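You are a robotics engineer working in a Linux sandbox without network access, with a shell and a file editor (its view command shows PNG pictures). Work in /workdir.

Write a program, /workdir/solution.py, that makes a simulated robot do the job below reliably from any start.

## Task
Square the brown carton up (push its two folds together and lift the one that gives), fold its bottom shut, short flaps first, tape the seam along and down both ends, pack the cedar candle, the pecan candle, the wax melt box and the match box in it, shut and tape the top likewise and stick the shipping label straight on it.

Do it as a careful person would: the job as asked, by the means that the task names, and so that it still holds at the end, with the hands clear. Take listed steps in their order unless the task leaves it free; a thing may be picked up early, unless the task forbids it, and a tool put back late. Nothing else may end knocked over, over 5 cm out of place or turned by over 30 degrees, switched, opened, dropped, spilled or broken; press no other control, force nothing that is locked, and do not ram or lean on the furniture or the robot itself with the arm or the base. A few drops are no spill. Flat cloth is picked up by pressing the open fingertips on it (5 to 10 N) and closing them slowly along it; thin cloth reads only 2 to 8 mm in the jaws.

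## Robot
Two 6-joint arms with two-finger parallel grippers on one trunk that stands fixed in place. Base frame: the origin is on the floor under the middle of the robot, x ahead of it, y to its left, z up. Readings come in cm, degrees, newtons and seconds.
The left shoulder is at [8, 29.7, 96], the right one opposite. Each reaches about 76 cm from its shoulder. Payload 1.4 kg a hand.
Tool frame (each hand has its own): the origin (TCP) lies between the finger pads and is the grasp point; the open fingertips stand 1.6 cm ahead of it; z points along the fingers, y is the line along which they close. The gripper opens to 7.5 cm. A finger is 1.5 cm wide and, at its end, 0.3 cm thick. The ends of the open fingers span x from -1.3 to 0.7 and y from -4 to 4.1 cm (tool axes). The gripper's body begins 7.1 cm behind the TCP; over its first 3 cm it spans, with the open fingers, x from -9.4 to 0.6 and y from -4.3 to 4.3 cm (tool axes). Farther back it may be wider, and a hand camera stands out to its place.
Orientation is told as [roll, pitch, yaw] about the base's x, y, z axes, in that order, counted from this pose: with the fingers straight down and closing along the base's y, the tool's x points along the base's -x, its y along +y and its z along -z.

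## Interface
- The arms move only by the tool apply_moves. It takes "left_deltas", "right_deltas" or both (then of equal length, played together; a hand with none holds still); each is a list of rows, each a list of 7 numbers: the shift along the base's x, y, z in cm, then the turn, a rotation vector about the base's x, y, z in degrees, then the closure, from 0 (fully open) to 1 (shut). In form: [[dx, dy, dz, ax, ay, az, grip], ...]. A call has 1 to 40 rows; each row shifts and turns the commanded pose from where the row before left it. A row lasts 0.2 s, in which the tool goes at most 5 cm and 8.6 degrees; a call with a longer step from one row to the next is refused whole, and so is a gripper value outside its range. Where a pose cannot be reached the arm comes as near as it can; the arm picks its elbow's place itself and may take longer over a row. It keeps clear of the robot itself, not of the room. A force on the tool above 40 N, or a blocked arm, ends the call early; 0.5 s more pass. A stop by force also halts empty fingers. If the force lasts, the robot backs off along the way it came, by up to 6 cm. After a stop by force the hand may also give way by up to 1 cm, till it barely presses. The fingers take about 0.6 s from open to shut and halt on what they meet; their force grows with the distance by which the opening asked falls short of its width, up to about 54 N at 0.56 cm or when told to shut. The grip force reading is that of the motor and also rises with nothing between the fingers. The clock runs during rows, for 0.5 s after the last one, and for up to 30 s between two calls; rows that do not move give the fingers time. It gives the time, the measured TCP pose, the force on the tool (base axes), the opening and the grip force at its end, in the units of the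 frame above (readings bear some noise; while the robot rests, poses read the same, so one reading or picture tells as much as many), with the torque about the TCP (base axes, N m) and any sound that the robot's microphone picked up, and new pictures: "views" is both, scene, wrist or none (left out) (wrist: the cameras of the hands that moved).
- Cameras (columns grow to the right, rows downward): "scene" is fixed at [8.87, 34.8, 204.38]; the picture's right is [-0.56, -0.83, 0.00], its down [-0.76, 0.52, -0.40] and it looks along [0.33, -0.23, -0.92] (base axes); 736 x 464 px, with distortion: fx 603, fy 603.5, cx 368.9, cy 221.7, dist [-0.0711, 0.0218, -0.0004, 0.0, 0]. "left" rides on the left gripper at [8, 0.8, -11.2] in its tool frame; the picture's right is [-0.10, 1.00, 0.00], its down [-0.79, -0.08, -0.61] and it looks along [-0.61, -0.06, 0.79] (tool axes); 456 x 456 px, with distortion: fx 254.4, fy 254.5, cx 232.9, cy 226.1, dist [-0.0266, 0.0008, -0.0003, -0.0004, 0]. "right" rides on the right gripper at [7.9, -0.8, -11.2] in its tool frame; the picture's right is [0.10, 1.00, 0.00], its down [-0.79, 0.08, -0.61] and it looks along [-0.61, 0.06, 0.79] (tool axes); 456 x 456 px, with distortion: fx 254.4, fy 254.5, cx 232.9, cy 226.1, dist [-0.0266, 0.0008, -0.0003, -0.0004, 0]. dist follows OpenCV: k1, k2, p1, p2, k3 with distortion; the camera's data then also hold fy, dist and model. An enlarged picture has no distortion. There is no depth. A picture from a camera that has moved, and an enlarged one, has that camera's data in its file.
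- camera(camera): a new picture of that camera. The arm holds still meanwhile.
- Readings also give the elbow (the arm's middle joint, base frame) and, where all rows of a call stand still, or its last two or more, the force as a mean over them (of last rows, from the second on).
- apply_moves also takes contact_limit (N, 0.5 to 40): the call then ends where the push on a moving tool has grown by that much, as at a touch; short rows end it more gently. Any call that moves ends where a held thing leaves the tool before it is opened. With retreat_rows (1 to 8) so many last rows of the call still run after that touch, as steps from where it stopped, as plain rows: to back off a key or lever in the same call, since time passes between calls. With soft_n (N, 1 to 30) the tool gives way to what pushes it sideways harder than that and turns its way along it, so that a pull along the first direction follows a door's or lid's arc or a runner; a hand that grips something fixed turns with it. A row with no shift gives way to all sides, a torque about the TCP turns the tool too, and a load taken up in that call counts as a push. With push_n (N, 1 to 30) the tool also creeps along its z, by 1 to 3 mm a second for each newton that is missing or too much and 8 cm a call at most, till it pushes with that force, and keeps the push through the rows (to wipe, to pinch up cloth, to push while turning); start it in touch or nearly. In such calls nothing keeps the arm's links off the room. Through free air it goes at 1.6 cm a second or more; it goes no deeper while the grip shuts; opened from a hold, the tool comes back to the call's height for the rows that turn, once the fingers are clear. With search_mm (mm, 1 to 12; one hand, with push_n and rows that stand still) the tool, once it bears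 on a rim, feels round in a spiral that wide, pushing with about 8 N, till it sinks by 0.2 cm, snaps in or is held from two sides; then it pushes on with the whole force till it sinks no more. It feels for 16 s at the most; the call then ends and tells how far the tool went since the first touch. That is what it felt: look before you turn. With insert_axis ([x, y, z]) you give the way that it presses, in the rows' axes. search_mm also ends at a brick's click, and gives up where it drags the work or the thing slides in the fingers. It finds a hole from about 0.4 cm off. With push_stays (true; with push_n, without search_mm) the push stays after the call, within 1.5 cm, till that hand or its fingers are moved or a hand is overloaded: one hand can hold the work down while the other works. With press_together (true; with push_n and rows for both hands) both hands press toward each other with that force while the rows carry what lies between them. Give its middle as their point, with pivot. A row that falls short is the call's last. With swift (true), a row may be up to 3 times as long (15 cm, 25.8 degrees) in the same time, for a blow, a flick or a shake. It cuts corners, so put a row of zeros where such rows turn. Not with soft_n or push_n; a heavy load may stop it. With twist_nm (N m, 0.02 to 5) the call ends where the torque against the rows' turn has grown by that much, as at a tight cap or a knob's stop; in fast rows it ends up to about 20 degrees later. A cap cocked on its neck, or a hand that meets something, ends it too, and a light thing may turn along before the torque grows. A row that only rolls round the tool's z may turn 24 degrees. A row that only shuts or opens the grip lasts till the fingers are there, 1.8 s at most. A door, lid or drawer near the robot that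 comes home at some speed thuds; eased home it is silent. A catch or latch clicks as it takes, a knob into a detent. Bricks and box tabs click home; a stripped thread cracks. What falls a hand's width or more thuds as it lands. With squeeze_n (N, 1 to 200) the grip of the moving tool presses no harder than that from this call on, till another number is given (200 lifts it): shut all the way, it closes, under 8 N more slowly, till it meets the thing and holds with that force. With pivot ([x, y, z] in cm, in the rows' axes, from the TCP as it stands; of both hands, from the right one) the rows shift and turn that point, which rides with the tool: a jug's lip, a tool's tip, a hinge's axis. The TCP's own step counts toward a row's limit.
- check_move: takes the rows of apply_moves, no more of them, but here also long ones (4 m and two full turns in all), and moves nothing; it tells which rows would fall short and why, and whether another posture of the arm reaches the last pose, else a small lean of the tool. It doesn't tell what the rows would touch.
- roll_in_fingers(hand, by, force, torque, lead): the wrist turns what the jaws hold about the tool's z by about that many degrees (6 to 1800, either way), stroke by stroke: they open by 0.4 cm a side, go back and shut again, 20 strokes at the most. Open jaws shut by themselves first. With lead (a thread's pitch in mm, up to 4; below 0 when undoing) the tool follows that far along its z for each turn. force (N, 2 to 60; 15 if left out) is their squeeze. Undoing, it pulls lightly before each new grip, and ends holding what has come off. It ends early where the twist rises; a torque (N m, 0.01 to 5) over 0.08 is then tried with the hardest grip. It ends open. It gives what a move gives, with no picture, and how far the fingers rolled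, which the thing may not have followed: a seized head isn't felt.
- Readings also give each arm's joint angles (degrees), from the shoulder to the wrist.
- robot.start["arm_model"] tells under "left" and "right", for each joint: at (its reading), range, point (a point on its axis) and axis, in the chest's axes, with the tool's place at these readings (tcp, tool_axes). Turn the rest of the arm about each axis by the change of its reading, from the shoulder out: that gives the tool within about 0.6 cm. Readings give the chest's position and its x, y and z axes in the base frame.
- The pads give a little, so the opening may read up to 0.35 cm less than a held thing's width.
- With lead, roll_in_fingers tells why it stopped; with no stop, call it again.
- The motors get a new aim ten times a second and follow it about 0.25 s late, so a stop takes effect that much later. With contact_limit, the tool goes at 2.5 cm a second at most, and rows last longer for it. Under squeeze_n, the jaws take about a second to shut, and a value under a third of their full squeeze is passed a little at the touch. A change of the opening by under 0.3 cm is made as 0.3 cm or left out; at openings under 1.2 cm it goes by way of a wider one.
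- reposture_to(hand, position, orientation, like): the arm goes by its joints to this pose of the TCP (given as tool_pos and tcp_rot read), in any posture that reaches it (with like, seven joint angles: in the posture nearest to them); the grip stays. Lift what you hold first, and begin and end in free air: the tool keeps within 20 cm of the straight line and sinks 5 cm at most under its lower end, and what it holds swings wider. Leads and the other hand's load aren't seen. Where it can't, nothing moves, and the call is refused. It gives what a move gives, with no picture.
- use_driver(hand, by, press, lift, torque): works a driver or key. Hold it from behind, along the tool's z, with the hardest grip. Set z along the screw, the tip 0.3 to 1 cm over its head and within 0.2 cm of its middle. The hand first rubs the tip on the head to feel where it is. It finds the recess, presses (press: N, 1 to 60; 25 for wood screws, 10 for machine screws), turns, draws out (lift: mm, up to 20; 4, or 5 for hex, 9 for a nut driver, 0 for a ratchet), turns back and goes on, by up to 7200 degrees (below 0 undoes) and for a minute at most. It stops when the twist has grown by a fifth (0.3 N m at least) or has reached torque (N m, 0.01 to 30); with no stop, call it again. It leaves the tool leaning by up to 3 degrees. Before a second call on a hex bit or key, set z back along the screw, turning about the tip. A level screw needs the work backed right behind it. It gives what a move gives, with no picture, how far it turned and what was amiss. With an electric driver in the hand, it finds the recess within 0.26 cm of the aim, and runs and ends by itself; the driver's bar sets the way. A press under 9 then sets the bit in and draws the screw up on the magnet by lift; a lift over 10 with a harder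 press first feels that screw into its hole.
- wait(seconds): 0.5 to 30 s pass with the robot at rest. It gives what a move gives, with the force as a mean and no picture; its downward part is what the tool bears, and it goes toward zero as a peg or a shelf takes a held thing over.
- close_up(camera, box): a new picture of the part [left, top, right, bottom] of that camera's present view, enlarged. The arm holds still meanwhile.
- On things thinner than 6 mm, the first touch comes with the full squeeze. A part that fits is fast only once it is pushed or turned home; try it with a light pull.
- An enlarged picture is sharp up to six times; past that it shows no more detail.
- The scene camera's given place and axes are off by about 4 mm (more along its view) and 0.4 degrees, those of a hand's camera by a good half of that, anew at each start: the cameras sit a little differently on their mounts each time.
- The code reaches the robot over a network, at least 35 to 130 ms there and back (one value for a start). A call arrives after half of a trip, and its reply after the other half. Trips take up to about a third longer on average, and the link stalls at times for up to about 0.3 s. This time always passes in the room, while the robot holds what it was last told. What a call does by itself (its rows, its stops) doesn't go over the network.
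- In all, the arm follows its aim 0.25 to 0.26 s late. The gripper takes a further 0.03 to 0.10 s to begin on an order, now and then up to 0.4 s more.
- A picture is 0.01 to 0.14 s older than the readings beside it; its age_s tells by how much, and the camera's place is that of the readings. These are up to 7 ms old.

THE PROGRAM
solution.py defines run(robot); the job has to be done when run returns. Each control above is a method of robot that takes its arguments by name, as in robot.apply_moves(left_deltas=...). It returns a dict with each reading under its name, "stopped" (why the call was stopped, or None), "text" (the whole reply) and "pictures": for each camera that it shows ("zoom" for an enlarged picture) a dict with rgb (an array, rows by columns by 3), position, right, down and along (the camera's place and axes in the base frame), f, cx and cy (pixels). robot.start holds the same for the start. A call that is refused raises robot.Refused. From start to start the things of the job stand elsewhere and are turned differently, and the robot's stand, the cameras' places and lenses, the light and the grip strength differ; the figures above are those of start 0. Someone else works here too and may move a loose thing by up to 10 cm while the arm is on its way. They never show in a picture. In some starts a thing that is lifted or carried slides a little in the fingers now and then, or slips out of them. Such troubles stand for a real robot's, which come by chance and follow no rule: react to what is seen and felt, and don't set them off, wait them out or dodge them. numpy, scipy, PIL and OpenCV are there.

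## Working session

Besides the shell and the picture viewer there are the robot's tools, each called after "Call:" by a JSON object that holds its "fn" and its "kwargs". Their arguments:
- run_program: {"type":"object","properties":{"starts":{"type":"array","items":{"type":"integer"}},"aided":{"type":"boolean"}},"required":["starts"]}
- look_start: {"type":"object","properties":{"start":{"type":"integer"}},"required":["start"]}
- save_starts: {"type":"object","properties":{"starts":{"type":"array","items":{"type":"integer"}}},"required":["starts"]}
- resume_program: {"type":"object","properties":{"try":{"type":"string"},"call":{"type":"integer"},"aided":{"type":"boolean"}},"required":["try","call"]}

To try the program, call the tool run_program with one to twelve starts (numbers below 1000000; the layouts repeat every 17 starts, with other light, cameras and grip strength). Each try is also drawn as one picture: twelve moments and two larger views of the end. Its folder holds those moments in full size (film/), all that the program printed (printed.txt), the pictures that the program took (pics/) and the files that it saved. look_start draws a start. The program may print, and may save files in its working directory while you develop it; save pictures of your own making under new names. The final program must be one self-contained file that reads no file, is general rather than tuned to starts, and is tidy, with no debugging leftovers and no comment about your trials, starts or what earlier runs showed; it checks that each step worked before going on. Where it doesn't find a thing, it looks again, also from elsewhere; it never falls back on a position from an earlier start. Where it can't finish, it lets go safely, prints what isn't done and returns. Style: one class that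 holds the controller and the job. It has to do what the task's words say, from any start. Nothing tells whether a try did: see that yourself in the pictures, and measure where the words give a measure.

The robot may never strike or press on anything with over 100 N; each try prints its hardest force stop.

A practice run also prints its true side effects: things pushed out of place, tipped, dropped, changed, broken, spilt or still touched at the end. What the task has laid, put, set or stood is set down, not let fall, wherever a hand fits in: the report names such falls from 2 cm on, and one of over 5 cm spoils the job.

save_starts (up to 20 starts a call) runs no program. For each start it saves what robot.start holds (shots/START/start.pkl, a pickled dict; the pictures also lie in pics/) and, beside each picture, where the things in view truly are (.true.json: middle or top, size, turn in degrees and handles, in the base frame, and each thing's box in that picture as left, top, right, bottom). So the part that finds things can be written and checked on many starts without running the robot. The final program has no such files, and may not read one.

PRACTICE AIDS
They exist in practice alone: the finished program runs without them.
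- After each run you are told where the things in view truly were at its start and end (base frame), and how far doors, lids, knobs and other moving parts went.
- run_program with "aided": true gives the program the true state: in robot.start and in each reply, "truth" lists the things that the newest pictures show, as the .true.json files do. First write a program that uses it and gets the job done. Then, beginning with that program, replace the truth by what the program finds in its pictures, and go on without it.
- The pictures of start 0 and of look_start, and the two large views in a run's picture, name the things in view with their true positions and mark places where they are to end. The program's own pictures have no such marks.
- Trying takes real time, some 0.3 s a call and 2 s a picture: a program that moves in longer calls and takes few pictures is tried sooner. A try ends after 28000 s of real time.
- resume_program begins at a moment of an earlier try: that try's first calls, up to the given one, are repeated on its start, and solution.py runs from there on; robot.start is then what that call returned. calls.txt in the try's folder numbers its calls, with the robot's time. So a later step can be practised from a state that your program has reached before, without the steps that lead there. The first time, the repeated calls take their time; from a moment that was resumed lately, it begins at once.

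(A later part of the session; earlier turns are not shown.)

```bash
cd /workdir; ls -la . src dev; cat src/p0_geom.py
```

```text
.:
total 52
drwxr-xr-x  8 agent agent  4096 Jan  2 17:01 .
drwxr-xr-x 22 root  root   4096 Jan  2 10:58 ..
drwxr-xr-x  2 agent agent  4096 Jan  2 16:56 dev
drwxr-xr-x  2 agent agent  4096 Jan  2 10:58 pics
drwxr-xr-x 20 agent agent  4096 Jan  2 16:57 runs
drwxr-xr-x 19 agent agent  4096 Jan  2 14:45 shots
-rw-r--r--  1 agent agent 18020 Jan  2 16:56 solution.py
drwxr-xr-x  2 agent agent  4096 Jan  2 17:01 src
drwxr-xr-x  3 agent agent  4096 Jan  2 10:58 start0

dev:
total 11336
drwxr-xr-x 2 agent agent    4096 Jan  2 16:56 .
drwxr-xr-x 8 agent agent    4096 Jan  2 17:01 ..
-rwxr-xr-x 1 agent agent     137 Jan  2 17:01 b.sh
-rw-r--r-- 1 agent agent 1039655 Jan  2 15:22 board.png
-rw-r--r-- 1 agent agent   16431 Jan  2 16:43 core.py
-rwxr-xr-x 1 agent agent    3646 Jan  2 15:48 dry.py
-rw-r--r-- 1 agent agent     726 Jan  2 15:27 e1.py
-rw-r--r-- 1 agent agent     508 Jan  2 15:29 e2.py
-rw-r--r-- 1 agent agent    1600 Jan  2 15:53 e3.py
-rw-r--r-- 1 agent agent    1750 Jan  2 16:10 e4.py
-rw-r--r-- 1 agent agent    2052 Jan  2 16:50 e5.py
-rw-r--r-- 1 agent agent    1346 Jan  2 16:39 e6.py
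-rw-r--r-- 1 agent agent    1589 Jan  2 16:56 e7.py
-rw-r--r-- 1 agent agent    1937 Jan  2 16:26 fik.py
-rw-r--r-- 1 agent agent  730133 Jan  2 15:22 gun.png
-rw-r--r-- 1 agent agent 3044522 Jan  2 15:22 m0.png
-rw-r--r-- 1 agent agent 2091607 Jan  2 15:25 m12.png
-rw-r--r-- 1 agent agent 3111631 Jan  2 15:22 m6.png
-rwxr-xr-x 1 agent agent    1050 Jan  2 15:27 mont.py
-rw-r--r-- 1 agent agent  558986 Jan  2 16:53 o.png
-rw-r--r-- 1 agent agent  930866 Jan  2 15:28 o1.png
-rw-r--r-- 1 agent agent    1427 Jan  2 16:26 srch.py
-rw-r--r-- 1 agent agent     415 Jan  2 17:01 t.py
-rw-r--r-- 1 agent agent    2009 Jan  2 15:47 tools.py

src:
total 32
drwxr-xr-x 2 agent agent 4096 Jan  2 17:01 .
drwxr-xr-x 8 agent agent 4096 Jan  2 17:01 ..
-rw-r--r-- 1 agent agent 3725 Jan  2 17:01 dev.py
-rw-r--r-- 1 agent agent 9310 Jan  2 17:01 p0_geom.py
-rw-r--r-- 1 agent agent 6358 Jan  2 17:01 p1_ctl.py
"""Makes up a flat carton, packs it, tapes it and labels it with a two-armed robot.

Lengths are in cm, angles in degrees, forces in N. Poses are 4 x 4 matrices in the base frame.
"""
import itertools

import cv2
import numpy as np
from scipy.spatial.transform import Rotation

X, Y, Z = np.eye(3)
DOWN = np.diag([-1., 1., -1.])
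SIDE = {'left': 1, 'right': -1}
OTHER = {'left': 'right', 'right': 'left'}
TABLE = 76.

# The arms. Joints: swing, shoulder, elbow, wrist pitch, wrist yaw, roll.
SHOULDER_OUT, UPPER_ARM, FOREARM, WRIST_LINK = 2., 26.4, 25.22, 7.4
WRIST = np.array([-4.4, 0, -16.63])
FINGERTIP = np.array([0, 0, 1.6])
JOINT_LOW = np.array([-140, -88, 3, -74.2, -88, -118])
JOINT_HIGH = np.array([140, 118, 161.2, 101.8, 88, 118])
JOINT_STIFFNESS = np.array([80., 80, 80, 10, 10, 10])


def vec(*values):
    return np.array(values, float)


def unit(v):
    return v / np.linalg.norm(v, axis=-1, keepdims=True)


def sin(degrees):
    return np.sin(np.radians(degrees))


def cos(degrees):
    return np.cos(np.radians(degrees))


def heading(v):
    return np.degrees(np.arctan2(v[1], v[0]))


def wrap(degrees, period=360):
    return (degrees + period / 2) % period - period / 2


def rot(axis, degrees):
    return Rotation.from_rotvec(unit(np.asarray(axis, float)) * degrees, degrees=True).as_matrix()


def rotvec(R):
    return Rotation.from_matrix(R).as_rotvec(degrees=True)


def axes(z, x):
    """The rotation whose z is the given one and whose x is as near to the given one as can be."""
    z = unit(np.asarray(z, float))
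    x = unit(x - z * np.dot(x, z))
    return np.column_stack([x, np.cross(z, x), z])


def pose(position=(0, 0, 0), R=np.eye(3)):
    M = np.eye(4)
    M[:3, :3], M[:3, 3] = R, position
    return M


def tip_pose(point, R):
    """The tool pose that has the end of the fingers at this point."""
    return pose(point - R @ FINGERTIP, R)


def apply(M, points):
    return np.asarray(points, float) @ M[:3, :3].T + M[:3, 3]


def inverse(M):
    return np.linalg.inv(M)


def shifted(M, step):
    return pose(step) @ M


def backed(M, distance):
    return M @ pose((0, 0, -distance))


def turned(M, point, axis, degrees):
    R = rot(axis, degrees)
    return pose(point - R @ point, R) @ M


def blend(A, B, s):
    turn = Rotation.from_rotvec(s * rotvec(B[:3, :3] @ A[:3, :3].T), degrees=True).as_matrix()
    return pose(A[:3, 3] + s * (B[:3, 3] - A[:3, 3]), turn @ A[:3, :3])


def steps_between(A, B, step, turn):
    far = max(np.linalg.norm(B[:3, 3] - A[:3, 3]) / step, np.linalg.norm(rotvec(B[:3, :3] @ A[:3, :3].T)) / turn)
    return max(1, int(np.ceil(far - 1e-6)))


def densified(poses, step=3., turn=10.):
    out = [poses[0]]
    for A, B in zip(poses, poses[1:]):
        n = steps_between(A, B, step, turn)
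        out += [blend(A, B, k / n) for k in range(1, n + 1)]
    return np.array(out)


def arm_base(hand):
    return vec(6, 30 * SIDE[hand], 96)


def solve_joints(hand, M):
    """The joint angles for tool poses, and how far inside their limits they are (below 0: out of reach)."""
    R = M[..., :3, :3]
    wrist = M[..., :3, 3] + R @ WRIST - arm_base(hand)
    swing = np.arctan2(wrist[..., 1], wrist[..., 0])
    out = np.stack([np.cos(swing), np.sin(swing), 0 * swing], -1)
    z = R[..., 2]
    pitch = np.arctan2((z * out).sum(-1), -z[..., 2])
    r = (wrist * out).sum(-1) - SHOULDER_OUT - WRIST_LINK * np.sin(pitch)
    up = wrist[..., 2] + WRIST_LINK * np.cos(pitch)
    span = np.hypot(r, up)
    elbow = np.arccos(np.clip((span ** 2 - UPPER_ARM ** 2 - FOREARM ** 2) / (2 * UPPER_ARM * FOREARM), -1, 1))
    shoulder = np.arctan2(r, up) - np.arctan2(FOREARM * np.sin(elbow), UPPER_ARM + FOREARM * np.cos(elbow))
    k = out * np.cos(pitch)[..., None] + Z * np.sin(pitch)[..., None]
    yaw = np.arcsin(np.clip((z * np.cross(Z, out)).sum(-1), -1, 1))
    roll = np.arctan2((R[..., 1] * k).sum(-1), -(R[..., 0] * k).sum(-1))
    q = wrap(np.degrees(np.stack([swing, shoulder, elbow, np.pi - pitch - shoulder - elbow, yaw, roll], -1)))
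    margin = np.minimum(q - JOINT_LOW, JOINT_HIGH - q).min(-1)
    return q, np.minimum(margin, 15 * (UPPER_ARM + FOREARM - 0.5 - span))


def arm_frames(hand, q):
    """The tool poses for joint angles, with a point on each joint's axis and that axis."""
    swing, shoulder, elbow, bend, yaw, roll = np.radians(np.moveaxis(q, -1, 0))[..., None]
    out = X * np.cos(swing) + Y * np.sin(swing)
    side = np.cross(Z, out)
    link = lambda a: out * np.sin(a) + Z * np.cos(a)
    total = shoulder + elbow + bend
    p0 = arm_base(hand) + 0 * out
    p1 = p0 + SHOULDER_OUT * out
    p2 = p1 + UPPER_ARM * link(shoulder)
    p3 = p2 + FOREARM * link(shoulder + elbow)
    p4 = p3 + WRIST_LINK * link(total)
    k = link(total - np.pi / 2)
    z = link(total) * np.cos(yaw) + side * np.sin(yaw)
    x = -k * np.cos(roll) - np.cross(z, k) * np.sin(roll)
    M = np.zeros(q.shape[:-1] + (4, 4))
    M[..., :3, :3] = np.stack([x, np.cross(z, x), z], -1)
    M[..., :3, 3] = p4 - M[..., :3, :3] @ WRIST
    M[..., 3, 3] = 1
    return M, np.stack([p0, p1, p2, p3, p4, p4], -2), np.stack([Z + 0 * z, side, side, side, k, z], -2)


def loaded(hand, M, force, point=None):
    """The command that leaves the soft arm at M while the tool exerts this force at the point."""
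    q = solve_joints(hand, M)[0]
    _, points, joint_axes = arm_frames(hand, q)
    point = apply(M, FINGERTIP) if point is None else point
    torque = np.cross(joint_axes, point - points) @ force / 100
    return arm_frames(hand, np.clip(q + np.degrees(torque / JOINT_STIFFNESS), JOINT_LOW + 1, JOINT_HIGH - 1))[0]


def hand_balls(hand, gap):
    """Balls (x, y, z, radius in the tool frame) that cover the fingers, the gripper's body and its camera."""
    balls = []
    for z, out, radius, xs in ((1.35, .15, .25, (-.35, .35)), (0, .3, .35, (.25, -.6, -1.3)),
                               (-2, .55, .6, (0, -1.5, -3)), (-4.3, 1.1, 1, (-.4, -2.5, -4.5)),
                               (-5.8, 1.9, 1, (-.4, -3, -6, -8.5))):
        balls += [(x, s * (gap / 2 + out), z, radius) for s in (-1, 1) for x in xs]
    balls += [(x, y, -7.5, 1.3) for x in (-.6, -4.4, -8.2) for y in (-3.1, 0, 3.1)]
    balls += [(-8.3, 0, -9.5, 1.5), (-4.4, 0, -10.5, 3), (-4.4, 0, -13.5, 3.1), (-4.4, 0, -16.6, 3.3)]
    balls += [(x, SIDE[hand] * .5, -11.5, .7) for x in (1, 2.5, 4, 5.5)] + [(8.7, SIDE[hand] * .8, -11.8, 1.8)]
    return np.array(balls)


def arm_balls(hand, q, tool_balls):
    """Balls in the base frame that cover the arm, after those that ride on its tool."""
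    M, points, joint_axes = arm_frames(hand, q)
    shoulder, elbow, pitch, wrist = np.moveaxis(points[..., 1:5, :], -2, 0)
    k, along = joint_axes[..., 4, :], unit(pitch - elbow)
    knee = elbow + 5.8 * np.cross(along, joint_axes[..., 2, :]) + 1.4 * along
    links = [(wrist + 5.3 * k, 3.7), ((wrist + 4 * k + pitch) / 2, 3.7), (pitch, 4.4), (elbow, 5), (knee, 4.6)]
    links += [(knee + (pitch - knee) * t, 3.9) for t in (.2, .4, .6, .8)]
    links += [(elbow + (shoulder - elbow) * t, 3.9) for t in (.2, .4)]
    riding = np.einsum('...ij,kj->...ki', M[..., :3, :3], tool_balls[:, :3]) + M[..., None, :3, 3]
    centres = np.concatenate([riding, np.stack([p for p, _ in links], -2)], -2)
    radii = np.r_[tool_balls[:, 3], [r for _, r in links]]
    return np.concatenate([centres, np.broadcast_to(radii[:, None], centres.shape[:-1] + (1,))], -1)


def box_gap(balls, box):
    """The least distance from the balls to a box given as (pose of its middle, half sizes)."""
    M, half = box
    d = np.abs((balls[..., :3] - M[:3, 3]) @ M[:3, :3]) - half
    return (np.linalg.norm(np.maximum(d, 0), axis=-1) + np.minimum(d.max(-1), 0) - balls[..., 3]).min(-1)


def ball_gap(balls, others):
    d = np.linalg.norm(balls[..., :, None, :3] - others[..., None, :, :3], axis=-1)
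    return (d - balls[..., :, None, 3] - others[..., None, :, 3]).min((-1, -2))


def box_corners(M, half):
    return apply(M, np.array(list(itertools.product((-1, 1), repeat=3))) * half)


def project(picture, points):
    """The pixels at which a picture shows these points."""
    d = np.asarray(points, float) - picture['position']
    depth = np.maximum(d @ picture['along'], 1e-3)
    x, y = d @ picture['right'] / depth, d @ picture['down'] / depth
    if picture.get('dist') is not None:
        k1, k2, p1, p2, k3 = picture['dist']
        r = np.minimum(x * x + y * y, 2.5)
        g = 1 + r * (k1 + r * (k2 + r * k3))
        x, y = x * g + 2 * p1 * x * y + p2 * (r + 2 * x * x), y * g + p1 * (r + 2 * y * y) + 2 * p2 * x * y
    return np.stack([picture['f'] * x + picture['cx'], picture.get('fy', picture['f']) * y + picture['cy']], -1)


def rays(picture, pixels):
    pixels = np.asarray(pixels, float)
    K = np.array([[picture['f'], 0, picture['cx']], [0, picture.get('fy', picture['f']), picture['cy']], [0, 0, 1]])
    dist = None if picture.get('dist') is None else np.array(picture['dist'], float)
    n = cv2.undistortPoints(pixels.reshape(-1, 1, 2), K, dist).reshape(pixels.shape)
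    return n[..., :1] * np.array(picture['right']) + n[..., 1:] * np.array(picture['down']) + picture['along']


def on_plane(picture, pixels, height):
    d = rays(picture, pixels)
    return picture['position'] + d * ((height - picture['position'][2]) / d[..., 2:])
```

```bash
cd /workdir; cat src/p1_ctl.py; cat src/dev.py; cat dev/b.sh
```

```text
class Packer:
    """The controller of the two arms, and the job."""

    def __init__(self, robot):
        self.robot = robot
        self.reply = robot.start
        self.aim = {hand: self.measured(hand) for hand in SIDE}
        self.closure = {hand: 1. if self.reply[hand + '_finger_force'] > 3 else 1 - self.gap(hand) / 7.5
                        for hand in SIDE}
        self.load = {hand: np.zeros((0, 4)) for hand in SIDE}
        self.world = {'robot': (pose((4.5, 0, 87.8)), vec(12.5, 42.5, 2.5)),
                      'mast': (pose((-4, 0, 150)), vec(7, 7, 62)),
                      'table': (pose((70, 0, TABLE - 20)), vec(50, 120, 20))}
        self.random = np.random.default_rng(0)

    # ---- readings

    def call(self, name, **arguments):
        reply = getattr(self.robot, name)(**arguments)
        if 'left_tool_pos' in reply:
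            self.reply = reply
        return reply

    def measured(self, hand):
        turn = Rotation.from_euler('xyz', self.reply[hand + '_tcp_rot'], degrees=True).as_matrix()
        return pose(self.reply[hand + '_tool_pos'], turn @ DOWN)

    def tip(self, hand):
        return apply(self.measured(hand), FINGERTIP)

    def gap(self, hand):
        return self.reply[hand + '_finger_gap']

    def force(self, hand):
        return np.array(self.reply[hand + '_wrist_force'], float)

    # ---- moving

    def follow(self, paths, gaps=None, step=2.5, turn=6., hold=1, **options):
        """Takes the hands through their waypoints in step with each other. False if the robot stopped short."""
        for hand, gap in (gaps or {}).items():
            self.closure[hand] = float(np.clip(1 - gap / 7.5, 0, 1))
        paths = {hand: [self.aim[hand]] + list(paths.get(hand, [self.aim[hand]])) for hand in {**paths, **(gaps or {})}}
        rows = {hand: [path[0]] for hand, path in paths.items()}
        for i in range(max(map(len, paths.values())) - 1):
            legs = {hand: (path[min(i, len(path) - 1)], path[min(i + 1, len(path) - 1)]) for hand, path in paths.items()}
            n = max(steps_between(A, B, step, turn) for A, B in legs.values())
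            for hand, (A, B) in legs.items():
                rows[hand] += [blend(A, B, k / n) for k in range(1, n + 1)]
        rows = {hand: poses + poses[-1:] * hold for hand, poses in rows.items()}
        for first in range(0, max(map(len, rows.values())) - 1, 40):
            part = {hand: poses[first:first + 41] for hand, poses in rows.items()}
            deltas = {hand + '_deltas': [np.r_[B[:3, 3] - A[:3, 3], rotvec(B[:3, :3] @ A[:3, :3].T),
                                               self.closure[hand]].tolist() for A, B in zip(poses, poses[1:])]
                      for hand, poses in part.items()}
            reply = self.call('apply_moves', **deltas, **options)
            if reply['stopped'] or any('out of reach' in key for key in reply):
                self.aim.update({hand: self.measured(hand) for hand in part})
                return False
            self.aim.update({hand: poses[-1] for hand, poses in part.items()})
        return True

    def move(self, hand, *poses, gap=None, **options):
        return self.follow({hand: poses or [self.aim[hand]]}, None if gap is None else {hand: gap}, **options)

    def balls(self, hand, q, gap=None):
        gap = self.gap(hand) if gap is None else gap
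        return arm_balls(hand, q, np.vstack([hand_balls(hand, gap), self.load[hand]]))

    def clearances(self, hand, q, gap=None, skip=()):
        """How near the arm comes to each known thing, and to the other arm, over these joint angles."""
        balls = self.balls(hand, q, gap)
        near = {name: box_gap(balls, box).min() for name, box in self.world.items() if not name.startswith(tuple(skip))}
        if 'arm' not in skip:
            other = OTHER[hand]
            near['arm'] = ball_gap(balls, self.balls(other, solve_joints(other, self.aim[other])[0])).min()
        return near

    def room(self, hand, poses, gap=None, skip=('arm',)):
        """The least room along a path in cm, where four degrees from a joint's limit count as one."""
        q, margin = solve_joints(hand, densified(poses))
        leap = np.abs(np.diff(q, axis=0)).max(initial=0)
        return min(margin.min() / 4, (60 - leap) / 4, *self.clearances(hand, q, gap, skip).values())

    def plan(self, hand, goal, gap=None, skip=()):
        """Tool poses that lead to the goal clear of everything, by way of random waypoints if need be."""
        start, _ = solve_joints(hand, self.aim[hand])
        end, margin = solve_joints(hand, goal)
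        if margin < 0:
            raise RuntimeError(f'the {hand} hand cannot reach its next place')
        gap = max(self.gap(hand), gap or 0)
        ends = self.clearances(hand, np.array([start, end]), gap, skip)
        weight = vec(3, 3, 2, 1.3, 1.3, .8)
        for wanted, spread, count in ((3, 0, 0), (3, 15, 1), (3, 30, 1), (2.5, 25, 2), (1.5, 35, 2), (1, 40, 3)):
            middles = np.linspace(start, end, count + 2)[1:-1]
            vias = middles + self.random.normal(size=(150 if count else 1, count, 6)) * spread * 1.5 / weight
            routes = [np.vstack([start, np.clip(via, JOINT_LOW + 6, JOINT_HIGH - 6), end]) for via in vias]
            for route in sorted(routes, key=lambda r: np.linalg.norm(np.diff(r, axis=0) * weight, axis=1).sum()):
                q = np.vstack([np.linspace(a, b, 2 + int(np.linalg.norm((b - a) * weight) / 6))[1:]
                               for a, b in zip(route, route[1:])])
                near = self.clearances(hand, q, gap, skip)
                if all(near[name] >= min(wanted, ends[name] - .3) for name in near):
                    return arm_frames(hand, q)[0]
        raise RuntimeError(f'no free way for the {hand} hand')

    def travel(self, hand, goal, gap=None, skip=(), step=4.5):
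        """Takes the hand through free air to the goal."""
        for _ in range(3):
            way = list(self.plan(hand, goal, gap, skip))
            kept = [self.aim[hand]]
            for here, after in zip(way, way[1:]):
                if steps_between(kept[-1], after, step, 8.4) > 1:
                    kept.append(here)
            if self.move(hand, *kept[1:], goal, gap=gap, step=step, turn=8.4):
                return
        raise RuntimeError(f'the {hand} hand is held up on its way')


# ================= development only =================
import pickle
np.set_printoptions(precision=2, suppress=True, linewidth=200)
KPTS={'brown carton':('centre',(0,-7.42,0)),'brown carton back wall':('centre',(0,7.42,0)),'brown carton left wall':('centre',(10.68,0,0)),'brown carton right wall':('centre',(-10.68,0,0))}
for _e,_s in (('top',1),('bottom',-1)):
    for _n,_p in (('front',(0,-7.42,5.1)),('back',(0,7.42,5.1)),('left',(10.68,0,4.7)),('right',(-10.68,0,4.7))): KPTS[f'brown carton {_n} {_e} flap']=('pivot',(_p[0],_p[1],_s*_p[2]))
def rpy(r,p,y): return Rotation.from_euler('xyz',[r,p,y],degrees=True).as_matrix()@DOWN
def fm(v,n=1): return '['+' '.join(f'{x:.{n}f}'.replace('-0.0','0.0') if n else str(int(round(x))) for x in v)+']'
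class Dev(Packer):
    def __init__(s,robot):
        s.T={}; s.now={}; s.n=0; s.scene=None; s.dry=type(robot).__name__=='Dry'; s.note(robot.start); super().__init__(robot)
    def note(s,r):
        if r.get('truth'): s.now={t['name']:t for t in r['truth']}; s.T.update(s.now)
    def call(s,name,**a):
        r=super().call(name,**a); s.n+=1; s.note(r)
        short=[(k[:5],r[k]) for k in r if 'out of reach' in k]
        if r.get('stopped') or short: print(f'  #{s.n} STOP',r.get('stopped'),short)
        if 'sound' in ' '.join(r): print(f'  #{s.n} SOUND',[r[k] for k in r if 'sound' in k])
        return r
    def ang(s,n): return s.now.get('brown carton '+n,{}).get('now')
    def lw(s):
        return s.ang('left wall') or s.ang('right wall') or (180-s.ang('back wall') if s.ang('back wall') else 90)
    def K(s):
        th=s.lw(); a=[];b=[]
        for t in s.now.values():
            if t['name'] in KPTS: k,p=KPTS[t['name']]; a.append((p[0]-p[1]*cos(th),p[1]*sin(th),p[2])); b.append(t[k])
        a=np.array(a,float);b=np.array(b,float)
        R=Rotation.align_vectors(b-b.mean(0),a-a.mean(0))[0].as_matrix()
        return pose(b.mean(0)-R@a.mean(0),R)
    def state(s):
        o=sorted(''.join(w[0] for w in n.split()[2:4])+f"={t['now']:.0f}" for n,t in s.now.items() if 'flap' in n and abs(t['now'])>1.5)
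        try: K=s.K(); o.append(f"w={s.lw():.0f} K{fm(K[:3,3])} x{heading(K[:3,0]):.0f}/{K[2,0]:.2f} z{fm(K[:3,2],2)}")
        except Exception: pass
        g=s.now.get('red tape gun')
        if g: o.append(f"gun{fm(g['centre'])}y{g['yaw']:.0f}t{g['tilt']:.0f}")
        return ' '.join(o)
    def say(s,tag,hs=tuple(SIDE),extra=''):
        o=f'#{s.n} {tag}'
        for h in hs: o+=f" |{h[0]} {fm(s.tip(h))} F{fm(s.force(h),0)}"+(f' g{s.gap(h):.1f}' if s.gap(h)>.05 else '')
        print(o,extra)
    def snap(s,tag,p=(45,0,88),half=24,hs=tuple(SIDE)):
        if s.scene is None: s.scene=s.call('camera',camera='scene')['pictures']['scene']
        sc=s.scene; u=project(sc,p); k=half*sc['f']/np.linalg.norm(np.array(p)-sc['position'])
        pic=s.call('close_up',camera='scene',box=[int(v) for v in (max(0,u[0]-k*1.3),max(0,u[1]-k*.85),min(735,u[0]+k*1.3),min(463,u[1]+k*.85))])['pictures']['zoom']
        s.say(tag,hs,s.state()); return pic
    def eye(s,h): return s.call('camera',camera=h)['pictures'][h]
    def world5(s,off=(5,-5),label=((49.3,-35.9),-28),tray=((57.9,25),-1)):
        s.world['table']=(pose((80+off[0],0,56)),vec(50,120,20))
        s.world['board']=(pose((66.6+off[0]+7.5,4+off[1],88.5),rot(Y,31)),vec(.3,21,14.6))
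        R=rot(Z,label[1]); s.world['feeder']=(pose(vec(*label[0],79.75)+R@vec(1.4,0,0),R),vec(7.2,6,3.75))
        s.world['tray']=(pose((*tray[0],78.1),rot(Z,tray[1])),vec(8.5,9.5,2.1))
    def box(s,K,th=90,hz=12.4,name='carton'):
        s.world[name]=(K,vec(10.85+7.4*abs(cos(th)),7.6*sin(th),hz))
def upside(x,y,az,up=-1):
    return pose((x,y,88.4 if up<0 else 81.5),axes(up*Z,rot(Z,az)@X))
#!/bin/bash
cd /workdir; cat src/p[0-8]*.py src/dev.py "$@" > solution.py; python3 -c "import ast;ast.parse(open('solution.py').read())"
```

```bash
cd /workdir; cat dev/e4.py; echo ------; cat dev/e5.py; echo ------; cat dev/dry.py; echo -----; cat dev/tools.py; cat dev/mont.py
```

```text
def run(robot):
    c=Ctl(robot)
    C=T((46.2,3.0,76),rot(Z,-2)); Rc=C[:3,:3]; u=Rc[:,1]
    P=lambda v,y,z: ap(C,(v,y,z)); Q=lambda p: ap(inv(C),p)
    RL=Rc@rot(X,-27)@rot(Y,-5)@R0; RR=Rc@rot(X,0)@rot(Y,-5)@R0
    c.path(left=tip(P(0,11.5,10),RL),right=tip(P(0,-26.5,12),RR),gl=1,gr=1)
    c.path(left=tip(P(0,11.5,-1.5),RL),right=tip(P(0,-26.5,-1.5),RR),v=1.5,hold=2)
    zl=Q(at(c,'left'))[2]; zr=Q(at(c,'right'))[2]
    if type(robot).__name__=='Dry':
        zl=zr=0; globals()['loaded']=lambda h,M,*a: M
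    pl=P(0,11.2,zl)
    for F,z in ((3,0),(6,0),(6,2),(27,2),(16,3.5)):
        pr=P(0,-24.6,zr+z)
        ok=c.path(left=loaded('left',tip(pl,RL),-F*u-10*Z,pl),right=loaded('right',tip(pr,RR),F*u,pr),v=.7,w=2,hold=1)
    snap(c,f'F{F}',(45,-3,80))
    def poses(th,F):
        t=np.radians(th); s=np.interp(th,[50,90],[0,9])
        pl=P(0,11.4-s,zl+np.interp(th,[45,55],[0,.6])); pr=P(0,11.4-s-21.8-14.5*np.cos(t),zr+14.5*np.sin(t)-.3)
        d=unit(pl-pr); Rl=Rc@rot(X,-np.clip(th-55,27,55))@rot(Y,-5)@R0
        Rr=Rc@rot(X,-np.interp(th,[15,90],[0,20]))@rot(Y,-np.interp(th,[15,90],[5,12]))@R0
        return loaded('left',tip(pl,Rl),-F*d[1]*u-np.interp(th,[35,50],[10,0])*Z,pl),loaded('right',tip(pr,Rr),F*d,pr)
    Fo=lambda a: np.interp(a,[15,30,50,70,90],[16,14,10,7,5])
    cur=15
    for th in (30,45,60,75,90):
        L,R=zip(*[poses(a,Fo(a)) for a in np.linspace(cur,th,5)[1:]]); c.path(left=L,right=R,v=1,w=3,hold=1); snap(c,f'th{th}',(45,-3,80)); cur=th
    for th,F in ((75,0),(60,0),(90,4),(110,4),(90,0),(75,-1)):
        L,R=zip(*[poses(a,F) for a in np.linspace(cur,th,5)[1:]]); c.path(left=L,right=R,v=1,w=3,hold=1); snap(c,f'th{th} F{F}',(45,-3,80)); cur=th
    c.robot.wait(seconds=20); snap(c,'wait',(45,-3,80))
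------
SIDE={'left':1,'right':-1}
def run(robot):
    c=Ctl(robot); dry=type(robot).__name__=='Dry'
    if dry: globals()['loaded']=lambda h,M,*a: M
    snap(c,'free',(45,-3,84))
    K=Kof(c) if not dry else T((43.2,1.7,83.6),np.column_stack([Y,Z,X]))
    K=T(K[:3,3],frame(K[:3,2]*A(1,1,0),y=Z))
    G=T((1,7.42,-11.0),frame((-1,0,.7),x=(0,0,1)))
    K0=about(ap(K,G[:3,3]),K[:3,0],22)@K; M=K0@G; back=-K[:3,2]
    c.path(left=[shift(M,4.5*back+6*Z),shift(M,4.5*back)],right=tip((35,-28,100),rpy(0,-25,0)),gl=.55,hold=1); c.say('pre',['left'])
    c.go('left',M,v=1.5,hold=1); snap(c,'at',(42,0,88),hs=['left'])
    c.go('left',g=1,hold=4,squeeze_n=20); snap(c,'grip',(42,0,88),hs=['left'])
    K1=upside(45,0,90); P=carry(K0,K1)
    c.go('left',[k@G for k in P[:5]],hold=1,v=2,w=5); snap(c,'mid',(45,0,90),hs=['left'])
    c.go('left',[k@G for k in P[5:]],hold=1,v=2,w=5); snap(c,'end',(45,0,90),hs=['left'])
    c.go('left',shift(K1@G,(0,0,-.3)),v=.8,hold=1); snap(c,'down',(45,0,90),hs=['left'])
    c.go('left',g=.6,hold=2); c.go('left',c.cmd['left']@T((0,0,-6)),hold=1); snap(c,'rel',(45,0,90),hs=['left'])
    K=Kof(c) if not dry else K1
    if K[2,2]>-.95: return
    K=T(K[:3,3],frame(-Z,x=K[:3,0]))
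    def fp(s,a,r=5.5,out=.5):
        t=np.radians(a); p=ap(K,(s*(10.68-r*np.sin(t)+out*np.cos(t)),-2,-(4.7+r*np.cos(t)+out*np.sin(t))))
        return tip(p,rot(X,-s*np.interp(a,[0,90,130],[40,20,5]))@rot(Y,-18)@R0)
    c.path(left=[shift(fp(1,0,out=3),(0,0,6)),fp(1,0,out=3)],right=[shift(fp(-1,0,out=3),(0,0,3)),fp(-1,0,out=3)],gl=1,gr=1,hold=1); c.say('pre')
    cur=0
    for a in (30,60,5,95,10,0,95,0,10,125,50,155,70):
        if a==0: c.robot.wait(seconds=15); snap(c,'wait',(45,0,94),18,hs=[]); continue
        aa=np.linspace(cur,a,5)[1:]; cur=a
        c.path(left=[fp(1,x) for x in aa],right=[fp(-1,x) for x in aa],v=1,w=3,hold=2); snap(c,f'a{a}',(45,0,94),18)
    c.path(left=shift(c.cmd['left'],(0,4,8)),right=shift(c.cmd['right'],(0,-4,8)),hold=2); snap(c,'off',(45,0,94),18)
    c.robot.wait(seconds=30); snap(c,'wait',(45,0,94),18)
------
#!/usr/bin/env python3
"""kinematic dry run of solution.py: dry.py start"""
import sys,io,contextlib; sys.path.insert(0,'/workdir/dev')
from tools import *
OFF={0:(0,0),1:(-10,-5),2:(5,-5),3:(5,5),4:(0,5),5:(5,-5),6:(-5,0),7:(-5,0),8:(-10,-5),9:(-10,0),10:(0,-5),11:(-5,-5),12:(-5,5),13:(-5,5),14:(-10,-5),15:(0,-5),16:(0,10)}
def obstacles(i):
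    Tt=truth_of(i); ox,oy=OFF[i]; O={'plate':PLATE}
    l=Tt['shipping label']; Rl=rot(Z,l['yaw']+90); f=A(*l['centre'])+Rl@A(2.6,0,0)
    O['feeder']=(T((f[0],f[1],79.75),Rl),A(5.9,6,3.75)); O['label']=(T(l['centre'],Rl),A(5.7,3.8,.1))
    its=[Tt[n] for n in('cedar candle','pecan candle','wax melt box','match box')]
    for t in its: O[t['name']]=(T(t['centre'],rot(Z,t['yaw'])),A(*t['size'])/2)
    tc=np.mean([x['centre'] for x in its],0); O['tray']=(T((tc[0],tc[1],76.6),rot(Z,its[0]['yaw'])),A(9.5,8.5,.6))
    O['board']=(T((66.6+ox+7.5,4+oy,76+12.5),rot(Y,31)),A(.3,21,14.6))
    return O
class Dry:
    class Refused(Exception): pass
    def __init__(s,i,skip=()):
        s.start=pickle.load(open(f'/workdir/shots/{i}/start.pkl','rb')); s.start['truth']=list(truth_of(i).values())
        s.O={k:v for k,v in obstacles(i).items() if k not in skip}; s.n=0; s.r=dict(s.start)
        s.M={h:T(s.start[h+'_tool_pos'],rpy(*s.start[h+'_tcp_rot'])) for h in HANDS}
        s.q={h:np.array(s.start[h+'_joint angles'])[Arm.J] for h in HANDS}; s.g={h:7.5 for h in HANDS}; s.msg=[]
    def check(s,W,hs):
        S={h:arm_spheres(h,s.q[h],s.g[h]) for h in HANDS}
        def w(k,v,lim):
            if v<lim: W[k]=min(W.get(k,99),round(float(v),1))
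        for h in hs:
            for k,b in s.O.items(): w(h[0]+':'+k,box_gap(S[h][:-3],*b).min(),2 if k=='plate' else 1)
            w(h[0]+':table',(S[h][NF*0+12+12:,2]-S[h][24:,3])[np.r_[0:8,32:len(S[h])-24]].min()-76,.5)
            a=ARM[h]; m=np.minimum(s.q[h]-a.lo,a.hi-s.q[h]); w(h[0]+f':j{m.argmin()}',m.min(),3)
        w('arms',sph_gap(S['left'],S['right']).min(),1.5)
    def reply(s):
        r=dict(s.r); r['stopped']=None
        for h in HANDS:
            r[h+'_tool_pos']=list(s.M[h][:3,3]); r[h+'_tcp_rot']=list(to_rpy(s.M[h][:3,:3])); r[h+'_joint angles']=list(np.insert(s.q[h],2,0)); r[h+'_finger_gap']=s.g[h]
        r['pictures']=dict(s.start['pictures'],zoom=s.start['pictures']['scene']); return r
    def apply_moves(s,left_deltas=None,right_deltas=None,**kw):
        s.n+=1; D={h:d for h,d in zip(HANDS,(left_deltas,right_deltas)) if d}; W={}
        for i in range(len(next(iter(D.values())))):
            for h,d in D.items():
                r=d[i]; assert np.linalg.norm(r[:3])<=5 and np.linalg.norm(r[3:6])<=8.6
                s.M[h]=T(s.M[h][:3,3]+r[:3],Rot.from_rotvec(r[3:6],degrees=True).as_matrix()@s.M[h][:3,:3]); s.g[h]=7.5*(1-r[6])
                s.q[h],e=ARM[h].ik(s.M[h],s.q[h])
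                if e>.1: W[h[0]+':REACH']=max(W.get(h[0]+':REACH',0),round(e,1))
            s.check(W,D)
        if W: s.msg.append(f'call {s.n} {W}')
        return s.reply()
    def reposture_to(s,hand,position,orientation,like=None):
        s.n+=1; s.M[hand]=T(position,rpy(*orientation)); s.q[hand],e=ARM[hand].ik(s.M[hand],None if like is None else np.array(like)[Arm.J])
        if e>.1: s.msg.append(f'call {s.n} repost REACH {e:.1f}')
        return s.reply()
    def camera(s,**k): s.n+=1; return s.reply()
    close_up=wait=camera
if __name__=='__main__':
    import os; os.chdir('/tmp'); ns={}; exec(open('/workdir/solution.py').read(),ns)
    d=Dry(int(sys.argv[1]))
    try:
        with contextlib.redirect_stdout(io.StringIO()): ns['run'](d)
    finally: print('\n'.join(d.msg) or 'clear', f'({d.n} calls)')
-----
import sys; sys.path.insert(0,'/workdir/dev')
from core import *
import glob
from PIL import Image
def load(run,name):
    d=sorted(glob.glob('/workdir/runs/*'))[-1] if run=='L' else (run if '/' in run else glob.glob(f'/workdir/runs/{run}*')[0])
    p=json.load(open(f'{d}/pics/{name}.json')); p={k:(np.array(v) if isinstance(v,list) else v) for k,v in p.items()}
    p['rgb']=np.array(Image.open(f'{d}/pics/{name}.png').convert('RGB')); return p
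def ortho(pic,x0,x1,y0,y1,z,k=40,grid=1):
    xs=x1-(np.arange(int((x1-x0)*k))+.5)/k; ys=y1-(np.arange(int((y1-y0)*k))+.5)/k
    P=np.stack(np.broadcast_arrays(xs[:,None],ys[None,:],z),-1)
    uv=project(pic,P).astype(np.float32)
    im=cv2.remap(pic['rgb'],uv[...,0],uv[...,1],cv2.INTER_CUBIC)
    if grid:
        for x in range(int(np.ceil(x0)),int(x1)+1):
            if x%grid: continue
            cv2.putText(im,str(x),(0,int((x1-x)*k)+4),0,.35,(255,255,0))
            for y in range(int(np.ceil(y0)),int(y1)+1):
                if y%grid==0: cv2.circle(im,(int((y1-y)*k),int((x1-x)*k)),1,(0,255,255),-1)
        for y in range(int(np.ceil(y0)),int(y1)+1):
            if y%grid==0: cv2.putText(im,str(y),(int((y1-y)*k)-7,10),0,.35,(255,255,0))
    return im
def save(*ims,out='/workdir/dev/o.png',cols=None):
    cols=cols or len(ims); h=max(i.shape[0] for i in ims); w=max(i.shape[1] for i in ims)
    W=np.zeros((h*((len(ims)+cols-1)//cols),w*cols,3),np.uint8)
    for j,i in enumerate(ims):
        if i.ndim==2: i=np.dstack([i]*3)
        W[(j//cols)*h:(j//cols)*h+i.shape[0],(j%cols)*w:(j%cols)*w+i.shape[1]]=i
    Image.fromarray(W).save(out)
def truth_of(i):
    Tt={}
    for c in ['scene','left','right']:
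        for t in json.load(open(f'/workdir/shots/{i}/pics/000_{c}.true.json'))['things']: Tt[t['name']]=t
    return Tt
def draw_spheres(im,pic,S,col=(0,255,0)):
    for s in S:
        u=project(pic,s[:3]); z=(s[:3]-pic['position'])@pic['along']
        cv2.circle(im,(int(u[0]),int(u[1])),max(1,int(s[3]*pic['f']/z)),col,1,cv2.LINE_AA)
#!/usr/bin/env python3
# mont.py run pattern... [-c cols] [-s scale] -> dev/o.png
import sys,glob
from PIL import Image,ImageDraw
a=sys.argv[1:]; cols=2; sc=1.0; out='/workdir/dev/o.png'
def opt(k,d,f):
    if k in a:
        i=a.index(k); v=f(a[i+1]); del a[i:i+2]; return v
    return d
cols=opt('-c',2,int); sc=opt('-s',1.0,float); out=opt('-o',out,str)
run=sorted(glob.glob('/workdir/runs/*'))[-1] if a[0]=='L' else glob.glob(f'/workdir/runs/{a[0]}*')[0]
fs=[]
for p in a[1:]: fs+=sorted(glob.glob(f'{run}/{p}.png' if '/' in p else f'{run}/pics/{p}.png'))
ims=[Image.open(f).convert('RGB') for f in fs]
ims=[im.resize((int(im.width*sc),int(im.height*sc)),Image.LANCZOS) for im in ims]
w=max(i.width for i in ims); h=max(i.height for i in ims)
W=Image.new('RGB',(w*min(cols,len(ims)),h*((len(ims)+cols-1)//cols)))
for j,(im,f) in enumerate(zip(ims,fs)):
    d=ImageDraw.Draw(im); d.rectangle((0,0,70,12),fill=0); d.text((2,0),f.split('/')[-1][:-4],fill=(255,255,0))
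    W.paste(im,((j%cols)*w,(j//cols)*h))
W.save(out); print(run,len(ims),W.size)
```

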